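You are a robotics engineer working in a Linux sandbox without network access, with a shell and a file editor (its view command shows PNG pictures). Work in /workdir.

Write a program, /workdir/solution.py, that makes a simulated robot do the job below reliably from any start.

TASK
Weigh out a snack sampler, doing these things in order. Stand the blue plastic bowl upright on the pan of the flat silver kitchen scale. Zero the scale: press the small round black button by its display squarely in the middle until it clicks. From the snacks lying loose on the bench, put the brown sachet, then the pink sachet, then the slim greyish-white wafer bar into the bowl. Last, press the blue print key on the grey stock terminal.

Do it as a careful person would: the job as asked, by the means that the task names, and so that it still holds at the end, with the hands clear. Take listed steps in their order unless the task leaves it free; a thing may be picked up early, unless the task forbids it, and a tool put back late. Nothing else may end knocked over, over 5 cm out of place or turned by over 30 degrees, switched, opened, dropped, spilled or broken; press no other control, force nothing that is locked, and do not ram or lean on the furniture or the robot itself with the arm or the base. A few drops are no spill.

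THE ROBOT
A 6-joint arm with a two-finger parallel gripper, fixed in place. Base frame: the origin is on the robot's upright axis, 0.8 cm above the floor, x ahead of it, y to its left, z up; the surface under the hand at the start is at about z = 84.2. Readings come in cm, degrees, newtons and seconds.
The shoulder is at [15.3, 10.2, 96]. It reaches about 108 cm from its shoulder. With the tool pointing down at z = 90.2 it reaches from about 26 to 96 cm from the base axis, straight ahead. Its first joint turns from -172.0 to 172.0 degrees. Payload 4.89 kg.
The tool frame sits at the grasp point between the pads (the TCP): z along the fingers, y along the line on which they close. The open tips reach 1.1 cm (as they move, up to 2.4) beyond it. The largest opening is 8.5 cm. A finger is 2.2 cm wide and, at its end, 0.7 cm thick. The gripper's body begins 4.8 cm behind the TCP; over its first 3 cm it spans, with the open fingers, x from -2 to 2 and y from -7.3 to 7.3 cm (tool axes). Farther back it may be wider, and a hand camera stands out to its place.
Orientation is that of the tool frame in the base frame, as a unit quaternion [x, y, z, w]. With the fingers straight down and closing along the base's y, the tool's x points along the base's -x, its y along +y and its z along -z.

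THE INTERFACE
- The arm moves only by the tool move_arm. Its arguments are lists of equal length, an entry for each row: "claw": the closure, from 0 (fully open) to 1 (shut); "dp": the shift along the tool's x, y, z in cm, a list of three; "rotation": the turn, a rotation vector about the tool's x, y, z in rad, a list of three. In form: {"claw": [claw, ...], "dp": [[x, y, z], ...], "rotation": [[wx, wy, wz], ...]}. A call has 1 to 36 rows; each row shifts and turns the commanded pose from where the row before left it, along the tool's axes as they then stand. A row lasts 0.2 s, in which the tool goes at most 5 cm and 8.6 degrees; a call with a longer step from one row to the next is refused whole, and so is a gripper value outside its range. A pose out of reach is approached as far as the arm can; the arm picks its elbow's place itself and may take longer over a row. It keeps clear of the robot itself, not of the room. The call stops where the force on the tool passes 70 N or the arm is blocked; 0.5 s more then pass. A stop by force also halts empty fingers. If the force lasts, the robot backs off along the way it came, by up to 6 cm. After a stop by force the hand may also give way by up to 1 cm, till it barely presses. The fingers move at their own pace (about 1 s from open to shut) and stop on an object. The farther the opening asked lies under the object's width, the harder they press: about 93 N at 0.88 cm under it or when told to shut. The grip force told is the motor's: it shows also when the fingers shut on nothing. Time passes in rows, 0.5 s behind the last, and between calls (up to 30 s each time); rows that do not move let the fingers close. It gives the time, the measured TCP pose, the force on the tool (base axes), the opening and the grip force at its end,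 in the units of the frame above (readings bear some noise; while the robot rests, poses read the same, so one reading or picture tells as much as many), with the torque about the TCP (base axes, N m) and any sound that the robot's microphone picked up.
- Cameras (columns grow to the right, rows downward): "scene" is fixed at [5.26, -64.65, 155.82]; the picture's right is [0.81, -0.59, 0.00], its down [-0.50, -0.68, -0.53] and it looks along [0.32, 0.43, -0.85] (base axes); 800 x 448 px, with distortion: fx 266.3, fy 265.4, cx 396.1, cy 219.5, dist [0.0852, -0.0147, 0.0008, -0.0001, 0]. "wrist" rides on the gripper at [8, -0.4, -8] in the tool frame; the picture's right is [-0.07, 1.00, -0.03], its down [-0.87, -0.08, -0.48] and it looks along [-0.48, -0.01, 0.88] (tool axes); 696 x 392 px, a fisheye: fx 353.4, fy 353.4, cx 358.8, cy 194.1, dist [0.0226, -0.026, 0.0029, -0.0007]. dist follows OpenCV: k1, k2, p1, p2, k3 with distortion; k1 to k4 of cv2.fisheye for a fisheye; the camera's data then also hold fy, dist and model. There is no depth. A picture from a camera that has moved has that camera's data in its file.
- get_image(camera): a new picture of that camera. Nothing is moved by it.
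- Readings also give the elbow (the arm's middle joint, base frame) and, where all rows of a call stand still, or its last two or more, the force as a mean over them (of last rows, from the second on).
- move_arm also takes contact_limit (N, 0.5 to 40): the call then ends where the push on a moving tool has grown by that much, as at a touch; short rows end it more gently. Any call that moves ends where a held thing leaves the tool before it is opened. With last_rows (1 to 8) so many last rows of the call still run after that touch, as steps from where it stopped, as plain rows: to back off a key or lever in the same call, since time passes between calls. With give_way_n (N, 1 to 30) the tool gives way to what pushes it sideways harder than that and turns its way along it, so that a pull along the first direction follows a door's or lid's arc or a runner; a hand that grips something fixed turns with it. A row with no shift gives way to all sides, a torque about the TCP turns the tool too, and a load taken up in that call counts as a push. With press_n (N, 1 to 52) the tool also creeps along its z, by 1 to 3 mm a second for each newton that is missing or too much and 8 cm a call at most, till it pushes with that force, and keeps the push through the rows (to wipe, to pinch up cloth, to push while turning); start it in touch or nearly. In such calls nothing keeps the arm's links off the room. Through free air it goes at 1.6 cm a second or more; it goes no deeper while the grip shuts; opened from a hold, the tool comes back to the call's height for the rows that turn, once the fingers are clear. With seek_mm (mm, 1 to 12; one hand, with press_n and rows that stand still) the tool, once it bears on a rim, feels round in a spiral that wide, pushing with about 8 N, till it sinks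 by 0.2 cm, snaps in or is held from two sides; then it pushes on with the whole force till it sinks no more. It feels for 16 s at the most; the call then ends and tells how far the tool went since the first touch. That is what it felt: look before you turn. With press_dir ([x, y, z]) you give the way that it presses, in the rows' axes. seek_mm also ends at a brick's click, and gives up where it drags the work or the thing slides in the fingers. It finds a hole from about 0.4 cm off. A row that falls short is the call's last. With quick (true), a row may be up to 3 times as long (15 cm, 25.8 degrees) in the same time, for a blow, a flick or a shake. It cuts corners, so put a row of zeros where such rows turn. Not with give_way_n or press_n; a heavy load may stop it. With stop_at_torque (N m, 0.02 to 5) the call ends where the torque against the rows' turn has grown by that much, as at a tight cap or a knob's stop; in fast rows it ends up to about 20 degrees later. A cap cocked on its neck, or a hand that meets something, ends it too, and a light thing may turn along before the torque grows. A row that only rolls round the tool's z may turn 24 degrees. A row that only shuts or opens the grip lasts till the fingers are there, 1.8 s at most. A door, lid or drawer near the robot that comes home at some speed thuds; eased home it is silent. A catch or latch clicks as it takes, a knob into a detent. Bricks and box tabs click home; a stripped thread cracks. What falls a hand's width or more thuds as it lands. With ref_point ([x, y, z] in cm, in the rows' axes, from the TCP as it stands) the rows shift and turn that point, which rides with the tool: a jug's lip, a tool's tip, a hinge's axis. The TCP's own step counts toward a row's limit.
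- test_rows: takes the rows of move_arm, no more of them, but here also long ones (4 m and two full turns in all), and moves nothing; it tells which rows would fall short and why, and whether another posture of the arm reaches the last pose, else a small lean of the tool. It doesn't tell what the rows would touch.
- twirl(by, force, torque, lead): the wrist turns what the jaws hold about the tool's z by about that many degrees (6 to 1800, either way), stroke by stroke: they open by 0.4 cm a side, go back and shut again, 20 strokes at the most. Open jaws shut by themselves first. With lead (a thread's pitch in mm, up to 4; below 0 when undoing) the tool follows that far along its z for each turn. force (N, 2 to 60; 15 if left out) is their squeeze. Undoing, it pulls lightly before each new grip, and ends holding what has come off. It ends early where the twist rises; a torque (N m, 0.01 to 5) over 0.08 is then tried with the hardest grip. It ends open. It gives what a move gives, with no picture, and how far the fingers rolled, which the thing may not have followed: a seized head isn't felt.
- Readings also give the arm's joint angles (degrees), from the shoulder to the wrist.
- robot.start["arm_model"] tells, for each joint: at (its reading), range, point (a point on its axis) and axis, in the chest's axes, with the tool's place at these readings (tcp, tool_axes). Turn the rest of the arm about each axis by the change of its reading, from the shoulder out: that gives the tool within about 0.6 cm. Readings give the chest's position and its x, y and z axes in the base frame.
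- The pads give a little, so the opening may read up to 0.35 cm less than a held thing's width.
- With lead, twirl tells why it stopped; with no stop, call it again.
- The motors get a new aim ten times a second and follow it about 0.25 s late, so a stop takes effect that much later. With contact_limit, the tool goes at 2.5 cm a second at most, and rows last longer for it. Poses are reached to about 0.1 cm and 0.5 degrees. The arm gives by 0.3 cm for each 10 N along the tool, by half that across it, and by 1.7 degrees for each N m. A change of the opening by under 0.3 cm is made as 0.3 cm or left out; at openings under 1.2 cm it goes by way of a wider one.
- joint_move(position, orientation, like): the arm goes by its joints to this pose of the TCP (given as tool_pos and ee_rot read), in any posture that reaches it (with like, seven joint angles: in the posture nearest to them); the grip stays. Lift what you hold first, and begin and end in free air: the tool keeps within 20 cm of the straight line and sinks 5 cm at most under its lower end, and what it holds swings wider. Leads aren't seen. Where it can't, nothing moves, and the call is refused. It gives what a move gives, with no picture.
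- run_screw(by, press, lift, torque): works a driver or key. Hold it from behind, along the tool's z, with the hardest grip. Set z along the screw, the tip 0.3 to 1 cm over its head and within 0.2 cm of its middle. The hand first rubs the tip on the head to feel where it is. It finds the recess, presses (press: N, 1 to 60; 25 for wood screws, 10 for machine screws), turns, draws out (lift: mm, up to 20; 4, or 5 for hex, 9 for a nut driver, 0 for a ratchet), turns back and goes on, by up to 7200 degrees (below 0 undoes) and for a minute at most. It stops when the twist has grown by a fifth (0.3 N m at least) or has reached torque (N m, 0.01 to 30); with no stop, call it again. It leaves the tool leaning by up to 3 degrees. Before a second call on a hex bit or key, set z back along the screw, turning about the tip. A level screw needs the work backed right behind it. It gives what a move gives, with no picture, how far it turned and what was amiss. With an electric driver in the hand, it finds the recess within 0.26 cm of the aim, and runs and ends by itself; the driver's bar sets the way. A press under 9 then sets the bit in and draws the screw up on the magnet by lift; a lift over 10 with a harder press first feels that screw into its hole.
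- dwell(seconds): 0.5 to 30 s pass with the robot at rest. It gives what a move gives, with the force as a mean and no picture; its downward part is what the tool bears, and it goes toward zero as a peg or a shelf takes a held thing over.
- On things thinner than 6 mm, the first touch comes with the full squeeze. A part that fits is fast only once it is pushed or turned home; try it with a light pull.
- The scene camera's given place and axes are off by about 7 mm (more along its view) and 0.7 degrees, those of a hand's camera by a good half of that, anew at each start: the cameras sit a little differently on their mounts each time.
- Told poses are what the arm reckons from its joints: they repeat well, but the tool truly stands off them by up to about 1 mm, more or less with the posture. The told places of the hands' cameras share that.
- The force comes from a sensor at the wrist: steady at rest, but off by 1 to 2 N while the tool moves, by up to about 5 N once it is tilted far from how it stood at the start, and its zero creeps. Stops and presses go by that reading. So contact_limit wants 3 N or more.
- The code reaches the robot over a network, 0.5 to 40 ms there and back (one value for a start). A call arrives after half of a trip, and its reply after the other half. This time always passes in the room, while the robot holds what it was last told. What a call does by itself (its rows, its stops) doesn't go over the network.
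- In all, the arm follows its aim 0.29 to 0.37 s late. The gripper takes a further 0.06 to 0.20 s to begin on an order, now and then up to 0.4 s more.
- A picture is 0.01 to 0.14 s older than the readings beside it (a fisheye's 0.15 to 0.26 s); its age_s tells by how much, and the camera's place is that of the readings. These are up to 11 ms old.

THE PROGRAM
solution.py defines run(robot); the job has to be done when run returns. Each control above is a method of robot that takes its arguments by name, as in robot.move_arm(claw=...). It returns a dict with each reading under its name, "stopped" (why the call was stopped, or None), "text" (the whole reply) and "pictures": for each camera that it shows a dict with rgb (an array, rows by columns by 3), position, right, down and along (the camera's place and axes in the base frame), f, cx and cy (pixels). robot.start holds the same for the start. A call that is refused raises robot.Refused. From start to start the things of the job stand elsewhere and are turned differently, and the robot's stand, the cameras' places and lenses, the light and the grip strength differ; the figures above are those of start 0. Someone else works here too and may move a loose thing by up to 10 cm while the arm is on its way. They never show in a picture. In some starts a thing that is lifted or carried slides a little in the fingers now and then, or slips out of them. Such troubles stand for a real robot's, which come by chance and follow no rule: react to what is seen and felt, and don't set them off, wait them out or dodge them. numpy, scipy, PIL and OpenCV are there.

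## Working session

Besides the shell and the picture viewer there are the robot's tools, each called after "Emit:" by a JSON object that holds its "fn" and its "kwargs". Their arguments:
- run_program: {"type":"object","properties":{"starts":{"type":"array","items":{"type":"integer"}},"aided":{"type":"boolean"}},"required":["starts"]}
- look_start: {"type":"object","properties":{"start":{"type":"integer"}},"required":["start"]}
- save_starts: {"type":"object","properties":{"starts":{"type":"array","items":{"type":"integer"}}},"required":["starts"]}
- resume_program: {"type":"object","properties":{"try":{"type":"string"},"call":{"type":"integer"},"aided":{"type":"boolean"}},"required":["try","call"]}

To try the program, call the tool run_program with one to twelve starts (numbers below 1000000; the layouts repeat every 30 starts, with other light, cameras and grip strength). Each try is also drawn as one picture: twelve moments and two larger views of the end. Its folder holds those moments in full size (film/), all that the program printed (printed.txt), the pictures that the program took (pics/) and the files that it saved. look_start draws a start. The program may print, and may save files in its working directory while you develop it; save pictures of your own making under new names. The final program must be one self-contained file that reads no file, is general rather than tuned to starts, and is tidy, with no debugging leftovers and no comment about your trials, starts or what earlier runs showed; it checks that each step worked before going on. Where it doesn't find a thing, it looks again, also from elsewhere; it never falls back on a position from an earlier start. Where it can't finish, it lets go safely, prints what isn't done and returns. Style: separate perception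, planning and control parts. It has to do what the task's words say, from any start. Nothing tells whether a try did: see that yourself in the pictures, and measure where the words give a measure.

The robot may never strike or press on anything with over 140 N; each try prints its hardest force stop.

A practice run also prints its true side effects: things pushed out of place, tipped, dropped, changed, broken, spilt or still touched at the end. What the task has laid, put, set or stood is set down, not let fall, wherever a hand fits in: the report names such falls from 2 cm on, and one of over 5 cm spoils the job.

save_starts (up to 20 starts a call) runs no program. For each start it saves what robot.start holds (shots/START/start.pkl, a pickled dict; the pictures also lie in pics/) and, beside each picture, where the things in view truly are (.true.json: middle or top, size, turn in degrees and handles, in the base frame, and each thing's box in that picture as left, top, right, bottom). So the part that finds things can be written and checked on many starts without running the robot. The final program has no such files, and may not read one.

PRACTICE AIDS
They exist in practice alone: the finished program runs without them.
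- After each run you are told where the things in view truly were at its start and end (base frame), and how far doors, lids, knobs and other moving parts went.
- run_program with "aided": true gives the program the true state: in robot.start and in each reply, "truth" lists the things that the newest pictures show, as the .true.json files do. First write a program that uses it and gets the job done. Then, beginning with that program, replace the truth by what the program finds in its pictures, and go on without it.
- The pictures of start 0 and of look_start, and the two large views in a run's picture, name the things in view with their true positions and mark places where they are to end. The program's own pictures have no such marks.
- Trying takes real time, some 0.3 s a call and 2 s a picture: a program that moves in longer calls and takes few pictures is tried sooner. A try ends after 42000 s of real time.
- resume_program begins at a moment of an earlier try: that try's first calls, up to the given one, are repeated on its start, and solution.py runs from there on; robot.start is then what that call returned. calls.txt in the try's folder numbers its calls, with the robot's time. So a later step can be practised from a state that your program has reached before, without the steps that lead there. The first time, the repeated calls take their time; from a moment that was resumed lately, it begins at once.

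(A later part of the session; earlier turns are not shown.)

Emit:
{"fn": "run_program", "kwargs": {"starts": [192,196,198,199,201,202,204,205,206,208,210,211]}}

```text
start 192: the program ran to its end; ended at 256 s after 190 calls; force stops 0; side effects: none; picture: runs/039_start192/film.png
truly, at the start (base frame, cm): plastic bowl middle [51.7, -22.1, 87.9], turned 34.0 degrees; kitchen scale pan top [38.2, -40.2, 86.7], turned -137.0 degrees; kitchen scale tare button middle [27.1, -36.4, 86.8], slid to -0.0 (shut 0.0, open 0.2); cocoa biscuit sachet middle [11.9, -46.9, 85.7], turned 23.0 degrees; sugar cracker sachet middle [95.7, 3.6, 85.7], turned 25.0 degrees; coconut wafer bar middle [63.5, -7.8, 85.8], turned 172.0 degrees; print key middle [75.8, -51.0, 89.2], slid to -0.0 (shut 0.0, open 0.3); kitchen scale middle [37.0, -38.9, 85.8], turned -137.0 degrees
truly, at the end (base frame, cm): plastic bowl middle [38.2, -39.9, 89.7], turned 35.0 degrees; kitchen scale tare button middle [27.1, -36.4, 86.8], slid to -0.0 (shut 0.0, open 0.2); cocoa biscuit sachet middle [38.2, -40.0, 88.8]; sugar cracker sachet middle [38.0, -39.8, 90.2]; coconut wafer bar middle [38.3, -39.8, 91.8]; print key middle [75.8, -51.0, 89.2], slid to -0.0 (shut 0.0, open 0.3); save key middle [79.3, -47.8, 89.2], slid to -0.0 (shut 0.0, open 0.3); plus key middle [80.2, -52.4, 89.2], slid to -0.0 (shut 0.0, open 0.3); minus key middle [83.9, -49.1, 89.2], slid to -0.0 (shut 0.0, open 0.3); clear key middle [82.9, -44.6, 89.2], slid to -0.0 (shut 0.0, open 0.3); terminal mode slider middle [83.1, -56.7, 89.6], slid to 0.0 (shut 0.0, open 1.6); stock terminal middle [82.5, -55.7, 90.6], turned -138.0 degrees; checked cloth middle [65.8, -40.7, 86.9], its own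 corners [[71.3, -49.8, 85.2], [59.7, -48.8, 85.2], [57.7, -30.7, 85.2], [77.1, -42.8, 89.3]], 36% lying open; terminal power switch middle [88.2, -52.0, 89.6], slid to 1.6 (shut 0.0, open 1.6); printer lid middle [98.2, -48.9, 94.5], turned to -0.0 degrees (shut 0.0, open 105.0); stock terminal cord middle [88.4, -70.3, 88.5]
truly, parts that move: kitchen scale tare button slides from 0 (shut) to 2 (open) mm: -0 at the start, -0 to 2 on the way, -0 at the end; print key slides from 0 (shut) to 3 (open) mm: -0 at the start, -0 to 3 on the way, -0 at the end; scanner trigger slides from 0 (shut) to 4 (open) mm: -0 at the start, -0 to -0 on the way, -0 at the end; top bench drawer slides from 0 (shut) to 495 (open) mm: 0 at the start, 0 to 0 on the way, 0 at the end; save key slides from 0 (shut) to 3 (open) mm: -0 at the start, -0 to -0 on the way, -0 at the end; clear key slides from 0 (shut) to 3 (open) mm: -0 at the start, -0 to -0 on the way, -0 at the end; plus key slides from 0 (shut) to 3 (open) mm: -0 at the start, -0 to -0 on the way, -0 at the end; minus key slides from 0 (shut) to 3 (open) mm: -0 at the start, -0 to -0 on the way, -0 at the end
All steps are done.

start 196: the program ran to its end; ended at 297 s after 222 calls; force stops 0; side effects: none; picture: runs/039_start196/film.png
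truly, at the start (base frame, cm): plastic bowl middle [55.5, -14.2, 88.4], turned -53.0 degrees; kitchen scale pan top [45.9, -37.4, 87.2], turned -129.0 degrees; kitchen scale tare button middle [34.3, -35.2, 87.3], slid to -0.0 (shut 0.0, open 0.2); cocoa biscuit sachet middle [14.1, -53.4, 86.2], turned -36.0 degrees; sugar cracker sachet middle [91.2, 15.8, 86.2], turned 135.0 degrees; coconut wafer bar middle [76.8, -0.9, 86.3], turned 123.0 degrees; print key middle [83.7, -43.0, 89.7], slid to -0.0 (shut 0.0, open 0.3); vanilla wafer box middle [84.7, -14.2, 87.0], turned -91.0 degrees; checked cloth middle [72.5, -34.1, 87.4], its own corners [[79.1, -42.4, 85.6], [67.4, -42.9, 85.7], [63.1, -25.3, 85.6], [83.9, -34.7, 89.8]], 36% lying open; kitchen scale middle [44.5, -36.3, 86.3], turned -129.0 degrees
truly, at the end (base frame, cm): plastic bowl middle [45.6, -37.3, 90.2], turned -52.0 degrees; print key middle [83.7, -43.0, 89.7], slid to -0.0 (shut 0.0, open 0.3); save key middle [86.8, -39.3, 89.7], slid to -0.0 (shut 0.0, open 0.3); plus key middle [88.2, -43.8, 89.7], slid to -0.0 (shut 0.0, open 0.3); minus key middle [91.5, -40.0, 89.7], slid to -0.0 (shut 0.0, open 0.3); clear key middle [89.9, -35.7, 89.7], slid to -0.0 (shut 0.0, open 0.3); terminal mode slider middle [91.7, -47.7, 90.1], slid to 0.0 (shut 0.0, open 1.6); stock terminal middle [91.0, -46.8, 91.1], turned -130.0 degrees; checked cloth middle [72.5, -34.1, 87.4], its own corners [[79.1, -42.4, 85.6], [67.4, -42.9, 85.7], [63.1, -25.3, 85.6], [83.9, -34.7, 89.8]], 36% lying open; terminal power switch middle [96.1, -42.4, 90.1], slid to 1.6 (shut 0.0, open 1.6); printer lid middle [105.7, -37.9, 95.0], turned to -0.0 degrees (shut 0.0, open 105.0); stock terminal plug middle [103.6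, -59.5, 102.4], turned -130.0 degrees; stock terminal cord middle [98.8, -60.4, 89.0]; vanilla wafer box middle [84.7, -14.2, 87.0], turned -91.0 degrees; barcode scanner middle [50.8, -62.4, 88.7], turned -95.0 degrees; scanner trigger middle [52.7, -61.8, 88.7], slid to -0.0 (shut 0.0, open 0.4)
truly, parts that move: kitchen scale tare button slides from 0 (shut) to 2 (open) mm: -0 at the start, -0 to 2 on the way, -0 at the end; print key slides from 0 (shut) to 3 (open) mm: -0 at the start, -0 to 2.6 on the way, -0 at the end; scanner trigger slides from 0 (shut) to 4 (open) mm: -0 at the start, -0 to -0 on the way, -0 at the end; top bench drawer slides from 0 (shut) to 495 (open) mm: 0 at the start, 0 to 0 on the way, 0 at the end; save key slides from 0 (shut) to 3 (open) mm: -0 at the start, -0 to -0 on the way, -0 at the end; clear key slides from 0 (shut) to 3 (open) mm: -0 at the start, -0 to -0 on the way, -0 at the end; plus key slides from 0 (shut) to 3 (open) mm: -0 at the start, -0 to -0 on the way, -0 at the end; minus key slides from 0 (shut) to 3 (open) mm: -0 at the start, -0 to -0 on the way, -0 at the end
Setback while trying to put the wafer bar into the bowl: it is no longer seen or felt between the fingers
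All steps are done.

start 198: the program ran to its end; ended at 245 s after 190 calls; force stops 0; side effects: none; picture: runs/039_start198/film.png
truly, at the start (base frame, cm): plastic bowl middle [50.0, -17.4, 88.1], turned 131.0 degrees; kitchen scale pan top [37.6, -38.9, 86.8], turned -133.0 degrees; kitchen scale tare button middle [26.2, -35.9, 86.9], slid to -0.0 (shut 0.0, open 0.2); cocoa biscuit sachet middle [19.5, -51.9, 85.9], turned -174.0 degrees; sugar cracker sachet middle [79.8, 8.4, 85.9], turned 7.0 degrees; coconut wafer bar middle [44.3, -6.7, 85.9], turned 149.0 degrees; print key middle [75.8, -43.5, 89.3], slid to -0.0 (shut 0.0, open 0.3); kitchen scale middle [36.3, -37.7, 85.9], turned -133.0 degrees; checked cloth middle [64.5, -34.7, 87.1], its own corners [[71.2, -42.9, 85.3], [59.6, -43.6, 85.4], [55.0, -26.0, 85.3], [75.9, -35.2, 89.4]], 36% lying open; scanner trigger middle [47.7, -61.7, 88.3], slid to -0.0 (shut 0.0, open 0.4); barcode scanner middle [46.1, -60.4, 88.3], turned -154.0 degrees
truly, at the end (base frame, cm): plastic bowl middle [37.0, -39.0, 89.9], turned 131.0 degrees; sugar cracker sachet middle [37.0, -38.9, 90.3]; coconut wafer bar middle [37.1, -39.0, 91.9]; print key middle [75.8, -43.5, 89.3], slid to -0.0 (shut 0.0, open 0.3); plus key middle [80.4, -44.2, 89.3], slid to -0.0 (shut 0.0, open 0.3); save key middle [78.9, -39.8, 89.3], slid to -0.0 (shut 0.0, open 0.3); minus key middle [83.6, -40.4, 89.3], slid to -0.0 (shut 0.0, open 0.3); terminal mode slider middle [83.9, -48.0, 89.8], slid to 0.0 (shut 0.0, open 1.6); clear key middle [81.9, -36.1, 89.3], slid to -0.0 (shut 0.0, open 0.3); stock terminal middle [83.1, -47.2, 90.8], turned -130.0 degrees; terminal power switch middle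 [88.2, -42.7, 89.8], slid to 1.6 (shut 0.0, open 1.6); checked cloth middle [64.5, -34.7, 87.1], its own corners [[71.2, -42.9, 85.3], [59.6, -43.6, 85.4], [55.0, -26.0, 85.3], [75.9, -35.2, 89.4]], 36% lying open; printer lid middle [97.7, -38.1, 94.7], turned to -0.0 degrees (shut 0.0, open 105.0); stock terminal plug middle [95.9, -59.7, 102.0], turned -130.0 degrees; vanilla wafer box middle [79.0, -11.6, 86.6], turned -121.0 degrees; scanner trigger middle [47.7, -61.7, 88.3], slid to -0.0 (shut 0.0, open 0.4)
truly, parts that move: kitchen scale tare button slides from 0 (shut) to 2 (open) mm: -0 at the start, -0 to 2 on the way, -0 at the end; print key slides from 0 (shut) to 3 (open) mm: -0 at the start, -0 to 3 on the way, -0 at the end; scanner trigger slides from 0 (shut) to 4 (open) mm: -0 at the start, -0 to -0 on the way, -0 at the end; top bench drawer slides from 0 (shut) to 495 (open) mm: 0 at the start, 0 to 0 on the way, 0 at the end; save key slides from 0 (shut) to 3 (open) mm: -0 at the start, -0 to -0 on the way, -0 at the end; clear key slides from 0 (shut) to 3 (open) mm: -0 at the start, -0 to -0 on the way, -0 at the end; plus key slides from 0 (shut) to 3 (open) mm: -0 at the start, -0 to -0 on the way, -0 at the end; minus key slides from 0 (shut) to 3 (open) mm: -0 at the start, -0 to -0 on the way, -0 at the end
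All steps are done.

start 199: the program ran to its end; ended at 260 s after 203 calls; force stops 0; side effects: none; picture: runs/039_start199/film.png
truly, at the start (base frame, cm): plastic bowl middle [44.7, -21.0, 88.6], turned 88.0 degrees; kitchen scale pan top [35.3, -45.3, 87.4], turned -141.0 degrees; kitchen scale tare button middle [24.5, -40.6, 87.5], slid to -0.0 (shut 0.0, open 0.2); cocoa biscuit sachet middle [1.6, -69.4, 86.4], turned 35.0 degrees; sugar cracker sachet middle [84.5, -7.0, 86.4], turned 144.0 degrees; coconut wafer bar middle [81.8, -20.0, 86.5], turned -151.0 degrees; print key middle [70.8, -58.2, 89.9], slid to -0.0 (shut 0.0, open 0.3); vanilla wafer box middle [74.5, -31.8, 87.2], turned -145.0 degrees
truly, at the end (base frame, cm): plastic bowl middle [35.5, -44.8, 90.4], turned 83.0 degrees; kitchen scale tare button middle [24.5, -40.6, 87.5], slid to -0.0 (shut 0.0, open 0.2); sugar cracker sachet middle [35.3, -44.7, 90.9]; coconut wafer bar middle [35.5, -44.9, 92.5]; print key middle [70.8, -58.2, 89.9], slid to -0.0 (shut 0.0, open 0.3); save key middle [74.5, -55.2, 89.9], slid to -0.0 (shut 0.0, open 0.3); plus key middle [75.1, -59.9, 89.9], slid to -0.0 (shut 0.0, open 0.3); minus key middle [79.0, -56.8, 89.9], slid to -0.0 (shut 0.0, open 0.3); clear key middle [78.3, -52.2, 89.9], slid to -0.0 (shut 0.0, open 0.3); terminal mode slider middle [77.7, -64.3, 90.3], slid to 0.0 (shut 0.0, open 1.6); stock terminal middle [77.2, -63.3, 91.3], turned -141.0 degrees; checked cloth middle [61.5, -47.3, 87.6], its own corners [[66.4, -56.7, 85.8], [54.8, -55.0, 85.9], [54.0, -36.8, 85.8], [72.6, -50.1, 90.0]], 36% lying open; terminal power switch middle [83.1, -60.0, 90.3], slid to 1.6 (shut 0.0, open 1.6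); printer lid middle [93.3, -57.5, 95.2], turned to -0.0 degrees (shut 0.0, open 105.0); stock terminal plug middle [87.1, -78.2, 102.6], turned -141.0 degrees; stock terminal cord middle [82.2, -78.2, 89.2]
truly, parts that move: kitchen scale tare button slides from 0 (shut) to 2 (open) mm: -0 at the start, -0 to 2 on the way, -0 at the end; print key slides from 0 (shut) to 3 (open) mm: -0 at the start, -0 to 3 on the way, -0 at the end; scanner trigger slides from 0 (shut) to 4 (open) mm: -0 at the start, -0 to -0 on the way, -0 at the end; top bench drawer slides from 0 (shut) to 495 (open) mm: 0 at the start, 0 to 0 on the way, 0 at the end; foot charging pin slides from 0 (shut) to 3 (open) mm: -0 at the start, -0 to -0 on the way, -0 at the end; save key slides from 0 (shut) to 3 (open) mm: -0 at the start, -0 to -0 on the way, -0 at the end; clear key slides from 0 (shut) to 3 (open) mm: -0 at the start, -0 to -0 on the way, -0 at the end; plus key slides from 0 (shut) to 3 (open) mm: -0 at the start, -0 to -0 on the way, -0 at the end
Setback while trying to stand the bowl on the scale: the bowl isn't where it stood
All steps are done.

start 201: the program ran to its end; ended at 254 s after 190 calls; force stops 0; side effects: none; picture: runs/039_start201/film.png
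truly, at the start (base frame, cm): plastic bowl middle [50.7, -21.8, 88.0], turned -103.0 degrees; kitchen scale pan top [42.0, -42.9, 86.8], turned -127.0 degrees; kitchen scale tare button middle [30.4, -41.0, 86.9], slid to -0.0 (shut 0.0, open 0.2); cocoa biscuit sachet middle [3.2, -67.2, 85.8], turned -25.0 degrees; sugar cracker sachet middle [69.6, 13.6, 85.8], turned 29.0 degrees; coconut wafer bar middle [80.4, 1.0, 85.9], turned -98.0 degrees; print key middle [80.4, -47.2, 89.3], slid to -0.0 (shut 0.0, open 0.3); vanilla wafer box middle [80.6, -20.0, 86.6], turned -95.0 degrees; stock card middle [91.7, -7.3, 85.0], turned 146.0 degrees
truly, at the end (base frame, cm): plastic bowl middle [42.1, -42.7, 89.8], turned -104.0 degrees; sugar cracker sachet middle [41.9, -42.8, 90.3]; coconut wafer bar middle [42.1, -42.7, 91.8]; print key middle [80.4, -47.2, 89.3], slid to -0.0 (shut 0.0, open 0.3); save key middle [83.4, -43.5, 89.3], slid to -0.0 (shut 0.0, open 0.3); plus key middle [85.0, -47.9, 89.3], slid to -0.0 (shut 0.0, open 0.3); minus key middle [88.1, -44.0, 89.3], slid to -0.0 (shut 0.0, open 0.3); clear key middle [86.4, -39.7, 89.3], slid to -0.0 (shut 0.0, open 0.3); terminal mode slider middle [88.6, -51.6, 89.7], slid to 0.0 (shut 0.0, open 1.6); stock terminal middle [87.8, -50.8, 90.7], turned -128.0 degrees; checked cloth middle [68.9, -38.7, 87.0], its own corners [[75.8, -46.8, 85.2], [64.2, -47.7, 85.3], [59.3, -30.2, 85.2], [80.4, -39.0, 89.4]], 36% lying open; terminal power switch middle [92.9, -46.2, 89.7], slid to 1.6 (shut 0.0, open 1.6); printer lid middle [102.3, -41.4, 94.6], turned to -0.0 degrees (shut 0.0, open 105.0); stock terminal plug middle [100.8, -63.1, 102.0], turned -128.0 degrees; stock terminal cord middle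 [96.0, -64.2, 88.6]; vanilla wafer box middle [80.6, -20.0, 86.6], turned -95.0 degrees
truly, parts that move: kitchen scale tare button slides from 0 (shut) to 2 (open) mm: -0 at the start, -0 to 2 on the way, -0 at the end; print key slides from 0 (shut) to 3 (open) mm: -0 at the start, -0 to 3 on the way, -0 at the end; clear key slides from 0 (shut) to 3 (open) mm: -0 at the start, -0 to -0 on the way, -0 at the end; save key slides from 0 (shut) to 3 (open) mm: -0 at the start, -0 to -0 on the way, -0 at the end; scanner trigger slides from 0 (shut) to 4 (open) mm: -0 at the start, -0 to -0 on the way, -0 at the end; top bench drawer slides from 0 (shut) to 495 (open) mm: 0 at the start, 0 to 0 on the way, 0 at the end; plus key slides from 0 (shut) to 3 (open) mm: -0 at the start, -0 to -0 on the way, -0 at the end; second bench drawer slides from 0 (shut) to 495 (open) mm: 0 at the start, 0 to 0 on the way, 0 at the end
All steps are done.

start 202: the program ran to its end; ended at 252 s after 202 calls; force stops 0; side effects: none; picture: runs/039_start202/film.png
truly, at the start (base frame, cm): plastic bowl middle [48.2, -15.8, 88.8], turned 64.0 degrees; kitchen scale pan top [40.4, -36.5, 87.5], turned -133.0 degrees; kitchen scale tare button middle [29.0, -33.4, 87.6], slid to -0.0 (shut 0.0, open 0.2); cocoa biscuit sachet middle [13.6, -48.4, 86.6], turned -11.0 degrees; sugar cracker sachet middle [81.3, 6.3, 86.6], turned -70.0 degrees; coconut wafer bar middle [58.1, -4.8, 86.6], turned 24.0 degrees; print key middle [78.8, -42.5, 90.0], slid to -0.0 (shut 0.0, open 0.3); kitchen scale middle [39.0, -35.2, 86.6], turned -133.0 degrees; checked cloth middle [67.7, -33.4, 87.8], its own corners [[74.2, -41.8, 86.0], [62.6, -42.2, 86.1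], [58.5, -24.5, 86.0], [79.2, -34.2, 90.1]], 36% lying open; scanner trigger middle [51.4, -58.4, 89.0], slid to -0.0 (shut 0.0, open 0.4); barcode scanner middle [49.5, -57.9, 89.0], turned -130.0 degrees
truly, at the end (base frame, cm): plastic bowl middle [40.5, -36.3, 90.6], turned 66.0 degrees; kitchen scale tare button middle [29.0, -33.4, 87.6], slid to -0.0 (shut 0.0, open 0.2); cocoa biscuit sachet middle [40.5, -36.4, 89.7]; sugar cracker sachet middle [40.4, -36.4, 91.0]; coconut wafer bar middle [40.6, -36.5, 92.6]; print key middle [78.8, -42.5, 90.0], slid to -0.0 (shut 0.0, open 0.3); save key middle [82.0, -38.9, 90.0], slid to -0.0 (shut 0.0, open 0.3); plus key middle [83.4, -43.4, 90.0], slid to -0.0 (shut 0.0, open 0.3); minus key middle [86.7, -39.6, 90.0], slid to -0.0 (shut 0.0, open 0.3); clear key middle [85.2, -35.2, 90.0], slid to -0.0 (shut 0.0, open 0.3); terminal mode slider middle [86.8, -47.3, 90.5], slid to 0.0 (shut 0.0, open 1.6); stock terminal middle [86.1, -46.4, 91.5], turned -131.0 degrees; terminal power switch middle [91.3, -42.1, 90.5], slid to 1.6 (shut 0.0, open 1.6); checked cloth middle [67.7, -33.4, 87.8], its own corners [[74.2, -41.8, 86.0], [62.6, -42.2, 86.1], [58.5, -24.5, 86.0], [79.2, -34.2, 90.1]], 36% lying open; printer lid middle [100.9, -37.7, 95.4], turned to -0.0 degrees (shut 0.0, open 105.0); stock terminal plug middle [98.5, -59.2, 102.7], turned -131.0 degrees
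truly, parts that move: kitchen scale tare button slides from 0 (shut) to 2 (open) mm: -0 at the start, -0 to 2 on the way, -0 at the end; print key slides from 0 (shut) to 3 (open) mm: -0 at the start, -0 to 3 on the way, -0 at the end; scanner trigger slides from 0 (shut) to 4 (open) mm: -0 at the start, -0 to -0 on the way, -0 at the end; plus key slides from 0 (shut) to 3 (open) mm: -0 at the start, -0 to -0 on the way, -0 at the end; save key slides from 0 (shut) to 3 (open) mm: -0 at the start, -0 to -0 on the way, -0 at the end; terminal mode slider slides from 0 (shut) to 16 (open) mm: 0 at the start, 0 to 0 on the way, 0 at the end; minus key slides from 0 (shut) to 3 (open) mm: -0 at the start, -0 to -0 on the way, -0 at the end; clear key slides from 0 (shut) to 3 (open) mm: -0 at the start, -0 to -0 on the way, -0 at the end
All steps are done.

start 204: the program ran to its end; ended at 252 s after 208 calls; force stops 0; side effects: none; picture: runs/039_start204/film.png
truly, at the start (base frame, cm): plastic bowl middle [43.1, -21.2, 88.8], turned 149.0 degrees; kitchen scale pan top [32.2, -43.5, 87.6], turned -141.0 degrees; kitchen scale tare button middle [21.4, -38.9, 87.7], slid to -0.0 (shut 0.0, open 0.2); cocoa biscuit sachet middle [-0.5, -55.0, 86.6], turned -1.0 degrees; sugar cracker sachet middle [69.7, 6.2, 86.6], turned -134.0 degrees; coconut wafer bar middle [53.9, -5.0, 86.7], turned -90.0 degrees; print key middle [68.8, -53.5, 90.1], slid to -0.0 (shut 0.0, open 0.3); vanilla wafer box middle [78.4, -22.2, 87.4], turned -149.0 degrees; checked cloth middle [58.9, -43.2, 87.8], its own corners [[64.3, -52.3, 86.1], [52.7, -51.3, 86.1], [50.8, -33.3, 86.1], [70.1, -45.3, 90.2]], 36% lying open
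truly, at the end (base frame, cm): plastic bowl middle [32.7, -43.3, 90.6], turned 148.0 degrees; kitchen scale pan top [32.2, -43.5, 87.6], turned -141.0 degrees; kitchen scale tare button middle [21.4, -38.9, 87.7], slid to -0.0 (shut 0.0, open 0.2); cocoa biscuit sachet middle [32.0, -43.3, 89.8]; sugar cracker sachet middle [32.6, -43.3, 90.9]; coconut wafer bar middle [32.6, -43.3, 92.6]; print key middle [68.8, -53.5, 90.1], slid to -0.0 (shut 0.0, open 0.3); plus key middle [73.2, -54.9, 90.1], slid to -0.0 (shut 0.0, open 0.3); save key middle [72.4, -50.3, 90.1], slid to -0.0 (shut 0.0, open 0.3); minus key middle [76.9, -51.6, 90.1], slid to -0.0 (shut 0.0, open 0.3); terminal mode slider middle [76.1, -59.2, 90.5], slid to 0.0 (shut 0.0, open 1.6); clear key middle [76.0, -47.1, 90.1], slid to -0.0 (shut 0.0, open 0.3); stock terminal middle [75.6, -58.2, 91.5], turned -138.0 degrees; terminal power switch middle [81.3, -54.5, 90.5], slid to 1.6 (shut 0.0, open 1.6); checked cloth middle [58.9, -43.2, 87.8], its own corners [[64.3, -52.3, 86.1], [52.7, -51.3, 86.1], [50.8, -33.3, 86.1], [70.1, -45.3, 90.2]], 36% lying open; printer lid middle [91.3, -51.3, 95.4], turned to -0.0 degrees (shut 0.0, open 105.0)
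truly, parts that move: kitchen scale tare button slides from 0 (shut) to 2 (open) mm: -0 at the start, -0 to 2 on the way, -0 at the end; print key slides from 0 (shut) to 3 (open) mm: -0 at the start, -0 to 3 on the way, -0 at the end; clear key slides from 0 (shut) to 3 (open) mm: -0 at the start, -0 to -0 on the way, -0 at the end; save key slides from 0 (shut) to 3 (open) mm: -0 at the start, -0 to -0 on the way, -0 at the end; scanner trigger slides from 0 (shut) to 4 (open) mm: -0 at the start, -0 to -0 on the way, -0 at the end; top bench drawer slides from 0 (shut) to 495 (open) mm: 0 at the start, 0 to 0 on the way, 0 at the end; plus key slides from 0 (shut) to 3 (open) mm: -0 at the start, -0 to -0 on the way, -0 at the end; second bench drawer slides from 0 (shut) to 495 (open) mm: 0 at the start, 0 to 0 on the way, 0 at the end
All steps are done.

start 205: the program ran to its end; ended at 414 s after 398 calls; force stops 0; side effects: none; picture: runs/039_start205/film.png
truly, at the start (base frame, cm): plastic bowl middle [47.6, -11.6, 88.8], turned -61.0 degrees; kitchen scale pan top [41.0, -33.3, 87.6], turned -127.0 degrees; kitchen scale tare button middle [29.4, -31.4, 87.7], slid to -0.0 (shut 0.0, open 0.2); cocoa biscuit sachet middle [23.5, -45.0, 86.6], turned 43.0 degrees; sugar cracker sachet middle [87.0, 15.1, 86.6], turned -30.0 degrees; coconut wafer bar middle [68.2, -1.1, 86.7], turned -148.0 degrees; print key middle [79.4, -38.9, 90.1], slid to -0.0 (shut 0.0, open 0.3); kitchen scale middle [39.6, -32.3, 86.7], turned -127.0 degrees; scanner trigger middle [49.7, -58.0, 89.1], slid to -0.0 (shut 0.0, open 0.4)
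truly, at the end (base frame, cm): plastic bowl middle [26.6, -49.6, 88.8], turned 76.0 degrees; kitchen scale pan top [41.0, -33.3, 87.6], turned -127.0 degrees; kitchen scale tare button middle [29.4, -31.4, 87.7], slid to -0.0 (shut 0.0, open 0.2); cocoa biscuit sachet middle [23.9, -50.6, 89.9]; sugar cracker sachet middle [29.0, -50.6, 88.8]; coconut wafer bar middle [68.2, -1.1, 86.7], turned -148.0 degrees; print key middle [79.4, -38.9, 90.1], slid to -0.0 (shut 0.0, open 0.3); chocolate wafer box middle [30.9, -67.0, 87.4], turned -152.0 degrees; scanner trigger middle [50.2, -60.8, 89.1], slid to -0.0 (shut 0.0, open 0.4); cheese cracker sachet middle [25.5, -86.2, 95.5], turned -131.0 degrees; barcode scanner middle [48.2, -60.6, 89.1], turned -119.0 degrees; kitchen scale middle [39.6, -32.2, 86.7], turned -127.0 degrees; matcha sachet middle [20.2, -92.6, 95.5], turned -129.0 degrees; large vanilla wafer pack middle [46.1, -84.0, 86.9], turned -104.0 degrees; drink mix pouch middle [36.4, -94.7, 95.5], turned -130.0 degrees; drink mix pouch middle [36.4, -94.7, 93.8], turned -129.0 degrees
truly, parts that move: kitchen scale tare button slides from 0 (shut) to 2 (open) mm: -0 at the start, -0 to 1.4 on the way, -0 at the end; print key slides from 0 (shut) to 3 (open) mm: -0 at the start, -0 to -0 on the way, -0 at the end; scanner trigger slides from 0 (shut) to 4 (open) mm: -0 at the start, -0 to -0 on the way, -0 at the end; top bench drawer slides from 0 (shut) to 495 (open) mm: 0 at the start, 0 to 0 on the way, 0 at the end; save key slides from 0 (shut) to 3 (open) mm: -0 at the start, -0 to -0 on the way, -0 at the end; clear key slides from 0 (shut) to 3 (open) mm: -0 at the start, -0 to -0 on the way, -0 at the end; plus key slides from 0 (shut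) to 3 (open) mm: -0 at the start, -0 to -0 on the way, -0 at the end; ink pad lid turns from 0 (shut) to 170 (open) degrees: -0 at the start, -0 to -0 on the way, -0 at the end
Setback while trying to put the pink sachet into the bowl: the bowl doesn't stand in the middle of the pan
Setback while trying to put the pink sachet into the bowl: the bowl's rim wasn't made out
Setback while trying to put the pink sachet into the bowl: the bowl has been moved
Setback while trying to put the pink sachet into the bowl: the bowl isn't where it stood
Setback while trying to put the pink sachet into the bowl: the bowl's rim wasn't made out
Setback while trying to put the pink sachet into the bowl: the bowl has been moved
Setback while trying to put the pink sachet into the bowl: the bowl isn't where it stood
Setback while trying to put the pink sachet into the bowl: the bowl isn't where it stood
Not done: put the pink sachet into the bowl; put the wafer bar into the bowl; press the print key

start 206: the program ran to its end; ended at 262 s after 190 calls; force stops 0; side effects: none; picture: runs/039_start206/film.png
truly, at the start (base frame, cm): plastic bowl middle [53.4, -21.8, 88.8], turned 164.0 degrees; kitchen scale pan top [38.1, -46.7, 87.6], turned -134.0 degrees; kitchen scale tare button middle [26.8, -43.5, 87.7], slid to -0.0 (shut 0.0, open 0.2); cocoa biscuit sachet middle [9.2, -56.2, 86.6], turned 39.0 degrees; sugar cracker sachet middle [77.4, -4.1, 86.6], turned -172.0 degrees; coconut wafer bar middle [68.0, -13.3, 86.7], turned 51.0 degrees; print key middle [75.3, -56.3, 90.1], slid to -0.0 (shut 0.0, open 0.3)
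truly, at the end (base frame, cm): plastic bowl middle [37.9, -46.3, 90.6], turned 168.0 degrees; print key middle [75.3, -56.3, 90.1], slid to -0.0 (shut 0.0, open 0.3); save key middle [78.8, -53.0, 90.1], slid to -0.0 (shut 0.0, open 0.3); plus key middle [79.7, -57.6, 90.1], slid to -0.0 (shut 0.0, open 0.3); minus key middle [83.4, -54.2, 90.1], slid to -0.0 (shut 0.0, open 0.3); clear key middle [82.3, -49.7, 90.1], slid to -0.0 (shut 0.0, open 0.3); terminal mode slider middle [82.7, -61.8, 90.5], slid to 0.0 (shut 0.0, open 1.6); stock terminal middle [82.1, -60.9, 91.5], turned -137.0 degrees; checked cloth middle [65.2, -46.1, 87.8], its own corners [[70.8, -55.1, 86.1], [59.2, -54.3, 86.1], [57.0, -36.3, 86.1], [76.5, -48.1, 90.2]], 36% lying open; terminal power switch middle [87.7, -57.1, 90.5], slid to 1.6 (shut 0.0, open 1.6); printer lid middle [97.8, -53.8, 95.4], turned to -0.0 degrees (shut 0.0, open 105.0); stock terminal plug middle [93.1, -74.9, 102.8], turned -137.0 degrees; vanilla wafer box middle [81.5, -29.9, 87.4], turned -120.0 degrees; barcode scanner middle [42.0, -70.0, 89.1], turned -119.0 degrees; scanner trigger middle [44.0, -70.2, 89.1], slid to -0.0 (shut 0.0, open 0.4); lid middle [106.3, -37.4, 106.8], turned -137.0 degrees
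truly, parts that move: kitchen scale tare button slides from 0 (shut) to 2 (open) mm: -0 at the start, -0 to 1.8 on the way, -0 at the end; print key slides from 0 (shut) to 3 (open) mm: -0 at the start, -0 to 3 on the way, -0 at the end; scanner trigger slides from 0 (shut) to 4 (open) mm: -0 at the start, -0 to -0 on the way, -0 at the end; top bench drawer slides from 0 (shut) to 495 (open) mm: 0 at the start, 0 to 0 on the way, 0 at the end; save key slides from 0 (shut) to 3 (open) mm: -0 at the start, -0 to -0 on the way, -0 at the end; clear key slides from 0 (shut) to 3 (open) mm: -0 at the start, -0 to -0 on the way, -0 at the end; plus key slides from 0 (shut) to 3 (open) mm: -0 at the start, -0 to -0 on the way, -0 at the end; minus key slides from 0 (shut) to 3 (open) mm: -0 at the start, -0 to -0 on the way, -0 at the end
All steps are done.

start 208: the program ran to its end; ended at 247 s after 190 calls; force stops 0; side effects: none; picture: runs/039_start208/film.png
truly, at the start (base frame, cm): plastic bowl middle [43.9, -25.6, 88.6], turned -72.0 degrees; kitchen scale pan top [34.2, -46.9, 87.3], turned -141.0 degrees; kitchen scale tare button middle [23.4, -42.3, 87.4], slid to -0.0 (shut 0.0, open 0.2); cocoa biscuit sachet middle [10.7, -55.3, 86.3], turned -116.0 degrees; sugar cracker sachet middle [79.5, -0.7, 86.3], turned 176.0 degrees; coconut wafer bar middle [66.8, -12.1, 86.4], turned -46.0 degrees; print key middle [71.5, -57.0, 89.8], slid to -0.0 (shut 0.0, open 0.3); kitchen scale middle [33.1, -45.5, 86.4], turned -141.0 degrees
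truly, at the end (base frame, cm): plastic bowl middle [34.1, -46.5, 90.4], turned -69.0 degrees; kitchen scale tare button middle [23.4, -42.3, 87.4], slid to -0.0 (shut 0.0, open 0.2); sugar cracker sachet middle [33.9, -46.5, 90.7]; coconut wafer bar middle [34.1, -46.5, 92.4]; print key middle [71.5, -57.0, 89.8], slid to -0.0 (shut 0.0, open 0.3); save key middle [75.0, -53.8, 89.8], slid to -0.0 (shut 0.0, open 0.3); plus key middle [75.9, -58.4, 89.8], slid to -0.0 (shut 0.0, open 0.3); minus key middle [79.6, -55.0, 89.8], slid to -0.0 (shut 0.0, open 0.3); clear key middle [78.6, -50.5, 89.8], slid to -0.0 (shut 0.0, open 0.3); terminal mode slider middle [78.8, -62.6, 90.2], slid to 0.0 (shut 0.0, open 1.6); checked cloth middle [61.5, -46.7, 87.5], its own corners [[67.0, -55.8, 85.8], [55.4, -54.9, 85.9], [53.3, -36.8, 85.8], [72.7, -48.8, 89.9]], 36% lying open; stock terminal middle [78.2, -61.7, 91.2], turned -138.0 degrees; terminal power switch middle [83.9, -58.0, 90.2], slid to 1.6 (shut 0.0, open 1.6); printer lid middle [93.9, -54.7, 95.1], turned to -0.0 degrees (shut 0.0, open 105.0); stock terminal cord middle [84.2, -76.2, 89.2]; vanilla wafer box middle [74.4, -28.5, 87.1], turned -168.0 degrees
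truly, parts that move: kitchen scale tare button slides from 0 (shut) to 2 (open) mm: -0 at the start, -0 to 2 on the way, -0 at the end; print key slides from 0 (shut) to 3 (open) mm: -0 at the start, -0 to 3 on the way, -0 at the end; scanner trigger slides from 0 (shut) to 4 (open) mm: -0 at the start, -0 to -0 on the way, -0 at the end; save key slides from 0 (shut) to 3 (open) mm: -0 at the start, -0 to -0 on the way, -0 at the end; clear key slides from 0 (shut) to 3 (open) mm: -0 at the start, -0 to -0 on the way, -0 at the end; top bench drawer slides from 0 (shut) to 495 (open) mm: 0 at the start, 0 to 0 on the way, 0 at the end; plus key slides from 0 (shut) to 3 (open) mm: -0 at the start, -0 to -0 on the way, -0 at the end; ink pad lid turns from 0 (shut) to 170 (open) degrees: -0 at the start, -0 to -0 on the way, -0 at the end
All steps are done.

start 210: the program ran to its end; ended at 252 s after 190 calls; force stops 0; side effects: none; picture: runs/039_start210/film.png
truly, at the start (base frame, cm): plastic bowl middle [48.7, -7.2, 87.2], turned -127.0 degrees; kitchen scale pan top [40.3, -40.9, 86.0], turned -132.0 degrees; kitchen scale tare button middle [28.9, -38.1, 86.1], slid to -0.0 (shut 0.0, open 0.2); cocoa biscuit sachet middle [16.3, -68.9, 85.0], turned 121.0 degrees; sugar cracker sachet middle [66.6, 10.7, 85.0], turned 36.0 degrees; coconut wafer bar middle [60.0, -12.6, 85.1], turned -59.0 degrees; print key middle [77.9, -44.6, 88.5], slid to -0.0 (shut 0.0, open 0.3); kitchen scale middle [39.0, -39.7, 85.1], turned -132.0 degrees; checked cloth middle [66.4, -36.0, 86.2], its own corners [[73.3, -44.1, 84.4], [61.7, -45.0, 84.5], [56.8, -27.5, 84.4], [77.9, -36.3, 88.6]], 36% lying open; scanner trigger middle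 [45.9, -65.6, 87.5], slid to -0.0 (shut 0.0, open 0.4); barcode scanner middle [44.4, -64.3, 87.5], turned -154.0 degrees
truly, at the end (base frame, cm): plastic bowl middle [40.6, -40.9, 89.0], turned -130.0 degrees; sugar cracker sachet middle [40.3, -40.9, 89.4]; coconut wafer bar middle [40.5, -40.9, 91.0]; print key middle [77.9, -44.6, 88.5], slid to -0.0 (shut 0.0, open 0.3); save key middle [80.9, -40.8, 88.5], slid to -0.0 (shut 0.0, open 0.3); plus key middle [82.5, -45.3, 88.5], slid to -0.0 (shut 0.0, open 0.3); minus key middle [85.6, -41.4, 88.5], slid to -0.0 (shut 0.0, open 0.3); clear key middle [83.9, -37.1, 88.5], slid to -0.0 (shut 0.0, open 0.3); terminal mode slider middle [86.0, -49.0, 88.9], slid to 0.0 (shut 0.0, open 1.6); stock terminal middle [85.3, -48.1, 89.9], turned -129.0 degrees; terminal power switch middle [90.3, -43.6, 88.9], slid to 1.6 (shut 0.0, open 1.6); checked cloth middle [66.4, -36.0, 86.2], its own corners [[73.3, -44.1, 84.4], [61.7, -45.0, 84.5], [56.8, -27.5, 84.4], [77.9, -36.3, 88.6]], 36% lying open; printer lid middle [99.8, -38.8, 93.8], turned to -0.0 degrees (shut 0.0, open 105.0); stock terminal plug middle [98.3, -60.4, 101.2], turned -129.0 degrees; stock terminal cord middle [93.5, -61.5, 87.8]; vanilla wafer box middle [81.0, -15.6, 85.8], turned -142.0 degrees
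truly, parts that move: kitchen scale tare button slides from 0 (shut) to 2 (open) mm: -0 at the start, -0 to 2 on the way, -0 at the end; print key slides from 0 (shut) to 3 (open) mm: -0 at the start, -0 to 3 on the way, -0 at the end; scanner trigger slides from 0 (shut) to 4 (open) mm: -0 at the start, -0 to -0 on the way, -0 at the end; save key slides from 0 (shut) to 3 (open) mm: -0 at the start, -0 to -0 on the way, -0 at the end; top bench drawer slides from 0 (shut) to 495 (open) mm: 0 at the start, 0 to 0 on the way, 0 at the end; plus key slides from 0 (shut) to 3 (open) mm: -0 at the start, -0 to -0 on the way, -0 at the end; second bench drawer slides from 0 (shut) to 495 (open) mm: 0 at the start, 0 to 0 on the way, 0 at the end; clear key slides from 0 (shut) to 3 (open) mm: -0 at the start, -0 to -0 on the way, -0 at the end
All steps are done.

start 211: the program ran to its end; ended at 271 s after 190 calls; force stops 0; side effects: none; picture: runs/039_start211/film.png
truly, at the start (base frame, cm): plastic bowl middle [54.2, -11.3, 87.4], turned -21.0 degrees; kitchen scale pan top [42.4, -37.1, 86.1], turned -137.0 degrees; kitchen scale tare button middle [31.3, -33.1, 86.2], slid to -0.0 (shut 0.0, open 0.2); cocoa biscuit sachet middle [11.7, -63.7, 85.2], turned -125.0 degrees; sugar cracker sachet middle [80.4, 24.8, 85.2], turned -55.0 degrees; coconut wafer bar middle [59.0, 2.4, 85.2], turned -156.0 degrees; print key middle [80.2, -43.5, 88.6], slid to -0.0 (shut 0.0, open 0.3); kitchen scale middle [41.1, -35.7, 85.2], turned -137.0 degrees; checked cloth middle [69.4, -34.1, 86.4], its own corners [[75.6, -42.7, 84.6], [64.0, -42.7, 84.7], [60.4, -24.9, 84.6], [80.8, -35.2, 88.7]], 36% lying open
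truly, at the end (base frame, cm): plastic bowl middle [42.6, -37.0, 89.2], turned -23.0 degrees; kitchen scale pan top [42.4, -37.1, 86.1], turned -137.0 degrees; kitchen scale tare button middle [31.3, -33.1, 86.2], slid to -0.0 (shut 0.0, open 0.2); cocoa biscuit sachet middle [42.4, -36.9, 88.3]; sugar cracker sachet middle [42.5, -37.1, 89.6]; coconut wafer bar middle [42.6, -37.3, 91.0]; print key middle [80.2, -43.5, 88.6], slid to -0.0 (shut 0.0, open 0.3); save key middle [83.5, -39.9, 88.6], slid to -0.0 (shut 0.0, open 0.3); plus key middle [84.7, -44.5, 88.6], slid to -0.0 (shut 0.0, open 0.3); minus key middle [88.1, -40.8, 88.6], slid to -0.0 (shut 0.0, open 0.3); clear key middle [86.7, -36.4, 88.6], slid to -0.0 (shut 0.0, open 0.3); terminal mode slider middle [88.0, -48.4, 89.1], slid to 0.0 (shut 0.0, open 1.6); stock terminal middle [87.3, -47.5, 90.1], turned -133.0 degrees; checked cloth middle [69.4, -34.1, 86.4], its own corners [[75.6, -42.7, 84.6], [64.0, -42.7, 84.7], [60.4, -24.9, 84.6], [80.8, -35.2, 88.7]], 36% lying open; terminal power switch middle [92.7, -43.4, 89.1], slid to 1.6 (shut 0.0, open 1.6); printer lid middle [102.4, -39.3, 94.0], turned to -0.0 degrees (shut 0.0, open 105.0)
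truly, parts that move: kitchen scale tare button slides from 0 (shut) to 2 (open) mm: -0 at the start, -0 to 2 on the way, -0 at the end; print key slides from 0 (shut) to 3 (open) mm: -0 at the start, -0 to 3 on the way, -0 at the end; scanner trigger slides from 0 (shut) to 4 (open) mm: -0 at the start, -0 to -0 on the way, -0 at the end; foot charging pin slides from 0 (shut) to 3 (open) mm: -0 at the start, -0 to -0 on the way, -0 at the end; top bench drawer slides from 0 (shut) to 495 (open) mm: 0 at the start, 0 to 0 on the way, 0 at the end; save key slides from 0 (shut) to 3 (open) mm: -0 at the start, -0 to -0 on the way, -0 at the end; clear key slides from 0 (shut) to 3 (open) mm: -0 at the start, -0 to -0 on the way, -0 at the end; plus key slides from 0 (shut) to 3 (open) mm: -0 at the start, -0 to -0 on the way, -0 at the end
All steps are done.
```

```bash
cd /workdir && ls runs | tail -15 && cat runs/039_start205/printed.txt && ls runs/039_start205 runs/039_start205/pics | head -150 && wc -l src/*.py
```

```text
038_start207
038_start209
038_start213
039_start192
039_start196
039_start198
039_start199
039_start201
039_start202
039_start204
039_start205
039_start206
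039_start208
039_start210
039_start211
Setback while trying to put the pink sachet into the bowl: the bowl doesn't stand in the middle of the pan
Setback while trying to put the pink sachet into the bowl: the bowl's rim wasn't made out
Setback while trying to put the pink sachet into the bowl: the bowl has been moved
Setback while trying to put the pink sachet into the bowl: the bowl isn't where it stood
Setback while trying to put the pink sachet into the bowl: the bowl's rim wasn't made out
Setback while trying to put the pink sachet into the bowl: the bowl has been moved
Setback while trying to put the pink sachet into the bowl: the bowl isn't where it stood
Setback while trying to put the pink sachet into the bowl: the bowl isn't where it stood
Not done: put the pink sachet into the bowl; put the wafer bar into the bowl; press the print key
runs/039_start205:
calls.txt
film
film.png
pics
printed.txt
solution.py

runs/039_start205/pics:
000_scene.json
000_scene.png
000_wrist.json
000_wrist.png
001_scene.json
001_scene.png
003_wrist.json
003_wrist.png
006_wrist.json
006_wrist.png
011_wrist.json
011_wrist.png
016_wrist.json
016_wrist.png
019_wrist.json
019_wrist.png
023_wrist.json
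023_wrist.png
027_wrist.json
027_wrist.png
030_wrist.json
030_wrist.png
034_wrist.json
034_wrist.png
037_wrist.json
037_wrist.png
041_wrist.json
041_wrist.png
045_wrist.json
045_wrist.png
049_wrist.json
049_wrist.png
054_wrist.json
054_wrist.png
074_wrist.json
074_wrist.png
077_wrist.json
077_wrist.png
082_wrist.json
082_wrist.png
085_wrist.json
085_wrist.png
099_wrist.json
099_wrist.png
102_wrist.json
102_wrist.png
107_wrist.json
107_wrist.png
112_wrist.json
112_wrist.png
119_wrist.json
119_wrist.png
124_wrist.json
124_wrist.png
127_wrist.json
127_wrist.png
137_wrist.json
137_wrist.png
142_wrist.json
142_wrist.png
146_wrist.json
146_wrist.png
153_wrist.json
153_wrist.png
158_wrist.json
158_wrist.png
161_wrist.json
161_wrist.png
170_wrist.json
170_wrist.png
175_wrist.json
175_wrist.png
179_wrist.json
179_wrist.png
183_wrist.json
183_wrist.png
187_wrist.json
187_wrist.png
191_wrist.json
191_wrist.png
209_wrist.json
209_wrist.png
213_wrist.json
213_wrist.png
218_wrist.json
218_wrist.png
219_scene.json
219_scene.png
223_wrist.json
223_wrist.png
227_wrist.json
227_wrist.png
231_wrist.json
231_wrist.png
239_wrist.json
239_wrist.png
243_wrist.json
243_wrist.png
247_wrist.json
247_wrist.png
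251_wrist.json
251_wrist.png
256_wrist.json
256_wrist.png
260_wrist.json
260_wrist.png
264_wrist.json
264_wrist.png
269_wrist.json
269_wrist.png
273_wrist.json
273_wrist.png
277_wrist.json
277_wrist.png
281_wrist.json
281_wrist.png
286_wrist.json
286_wrist.png
290_wrist.json
290_wrist.png
294_wrist.json
294_wrist.png
298_wrist.json
298_wrist.png
302_wrist.json
302_wrist.png
307_wrist.json
307_wrist.png
310_wrist.json
310_wrist.png
314_wrist.json
314_wrist.png
318_wrist.json
318_wrist.png
322_wrist.json
322_wrist.png
327_wrist.json
327_wrist.png
330_wrist.json
330_wrist.png
334_wrist.json
   72 src/a_head.py
  114 src/b_view.py
  218 src/c_match.py
  122 src/d_measure.py
  115 src/e_checks.py
  219 src/f_plan.py
  111 src/g_control.py
  438 src/h_job.py
 1409 total
```

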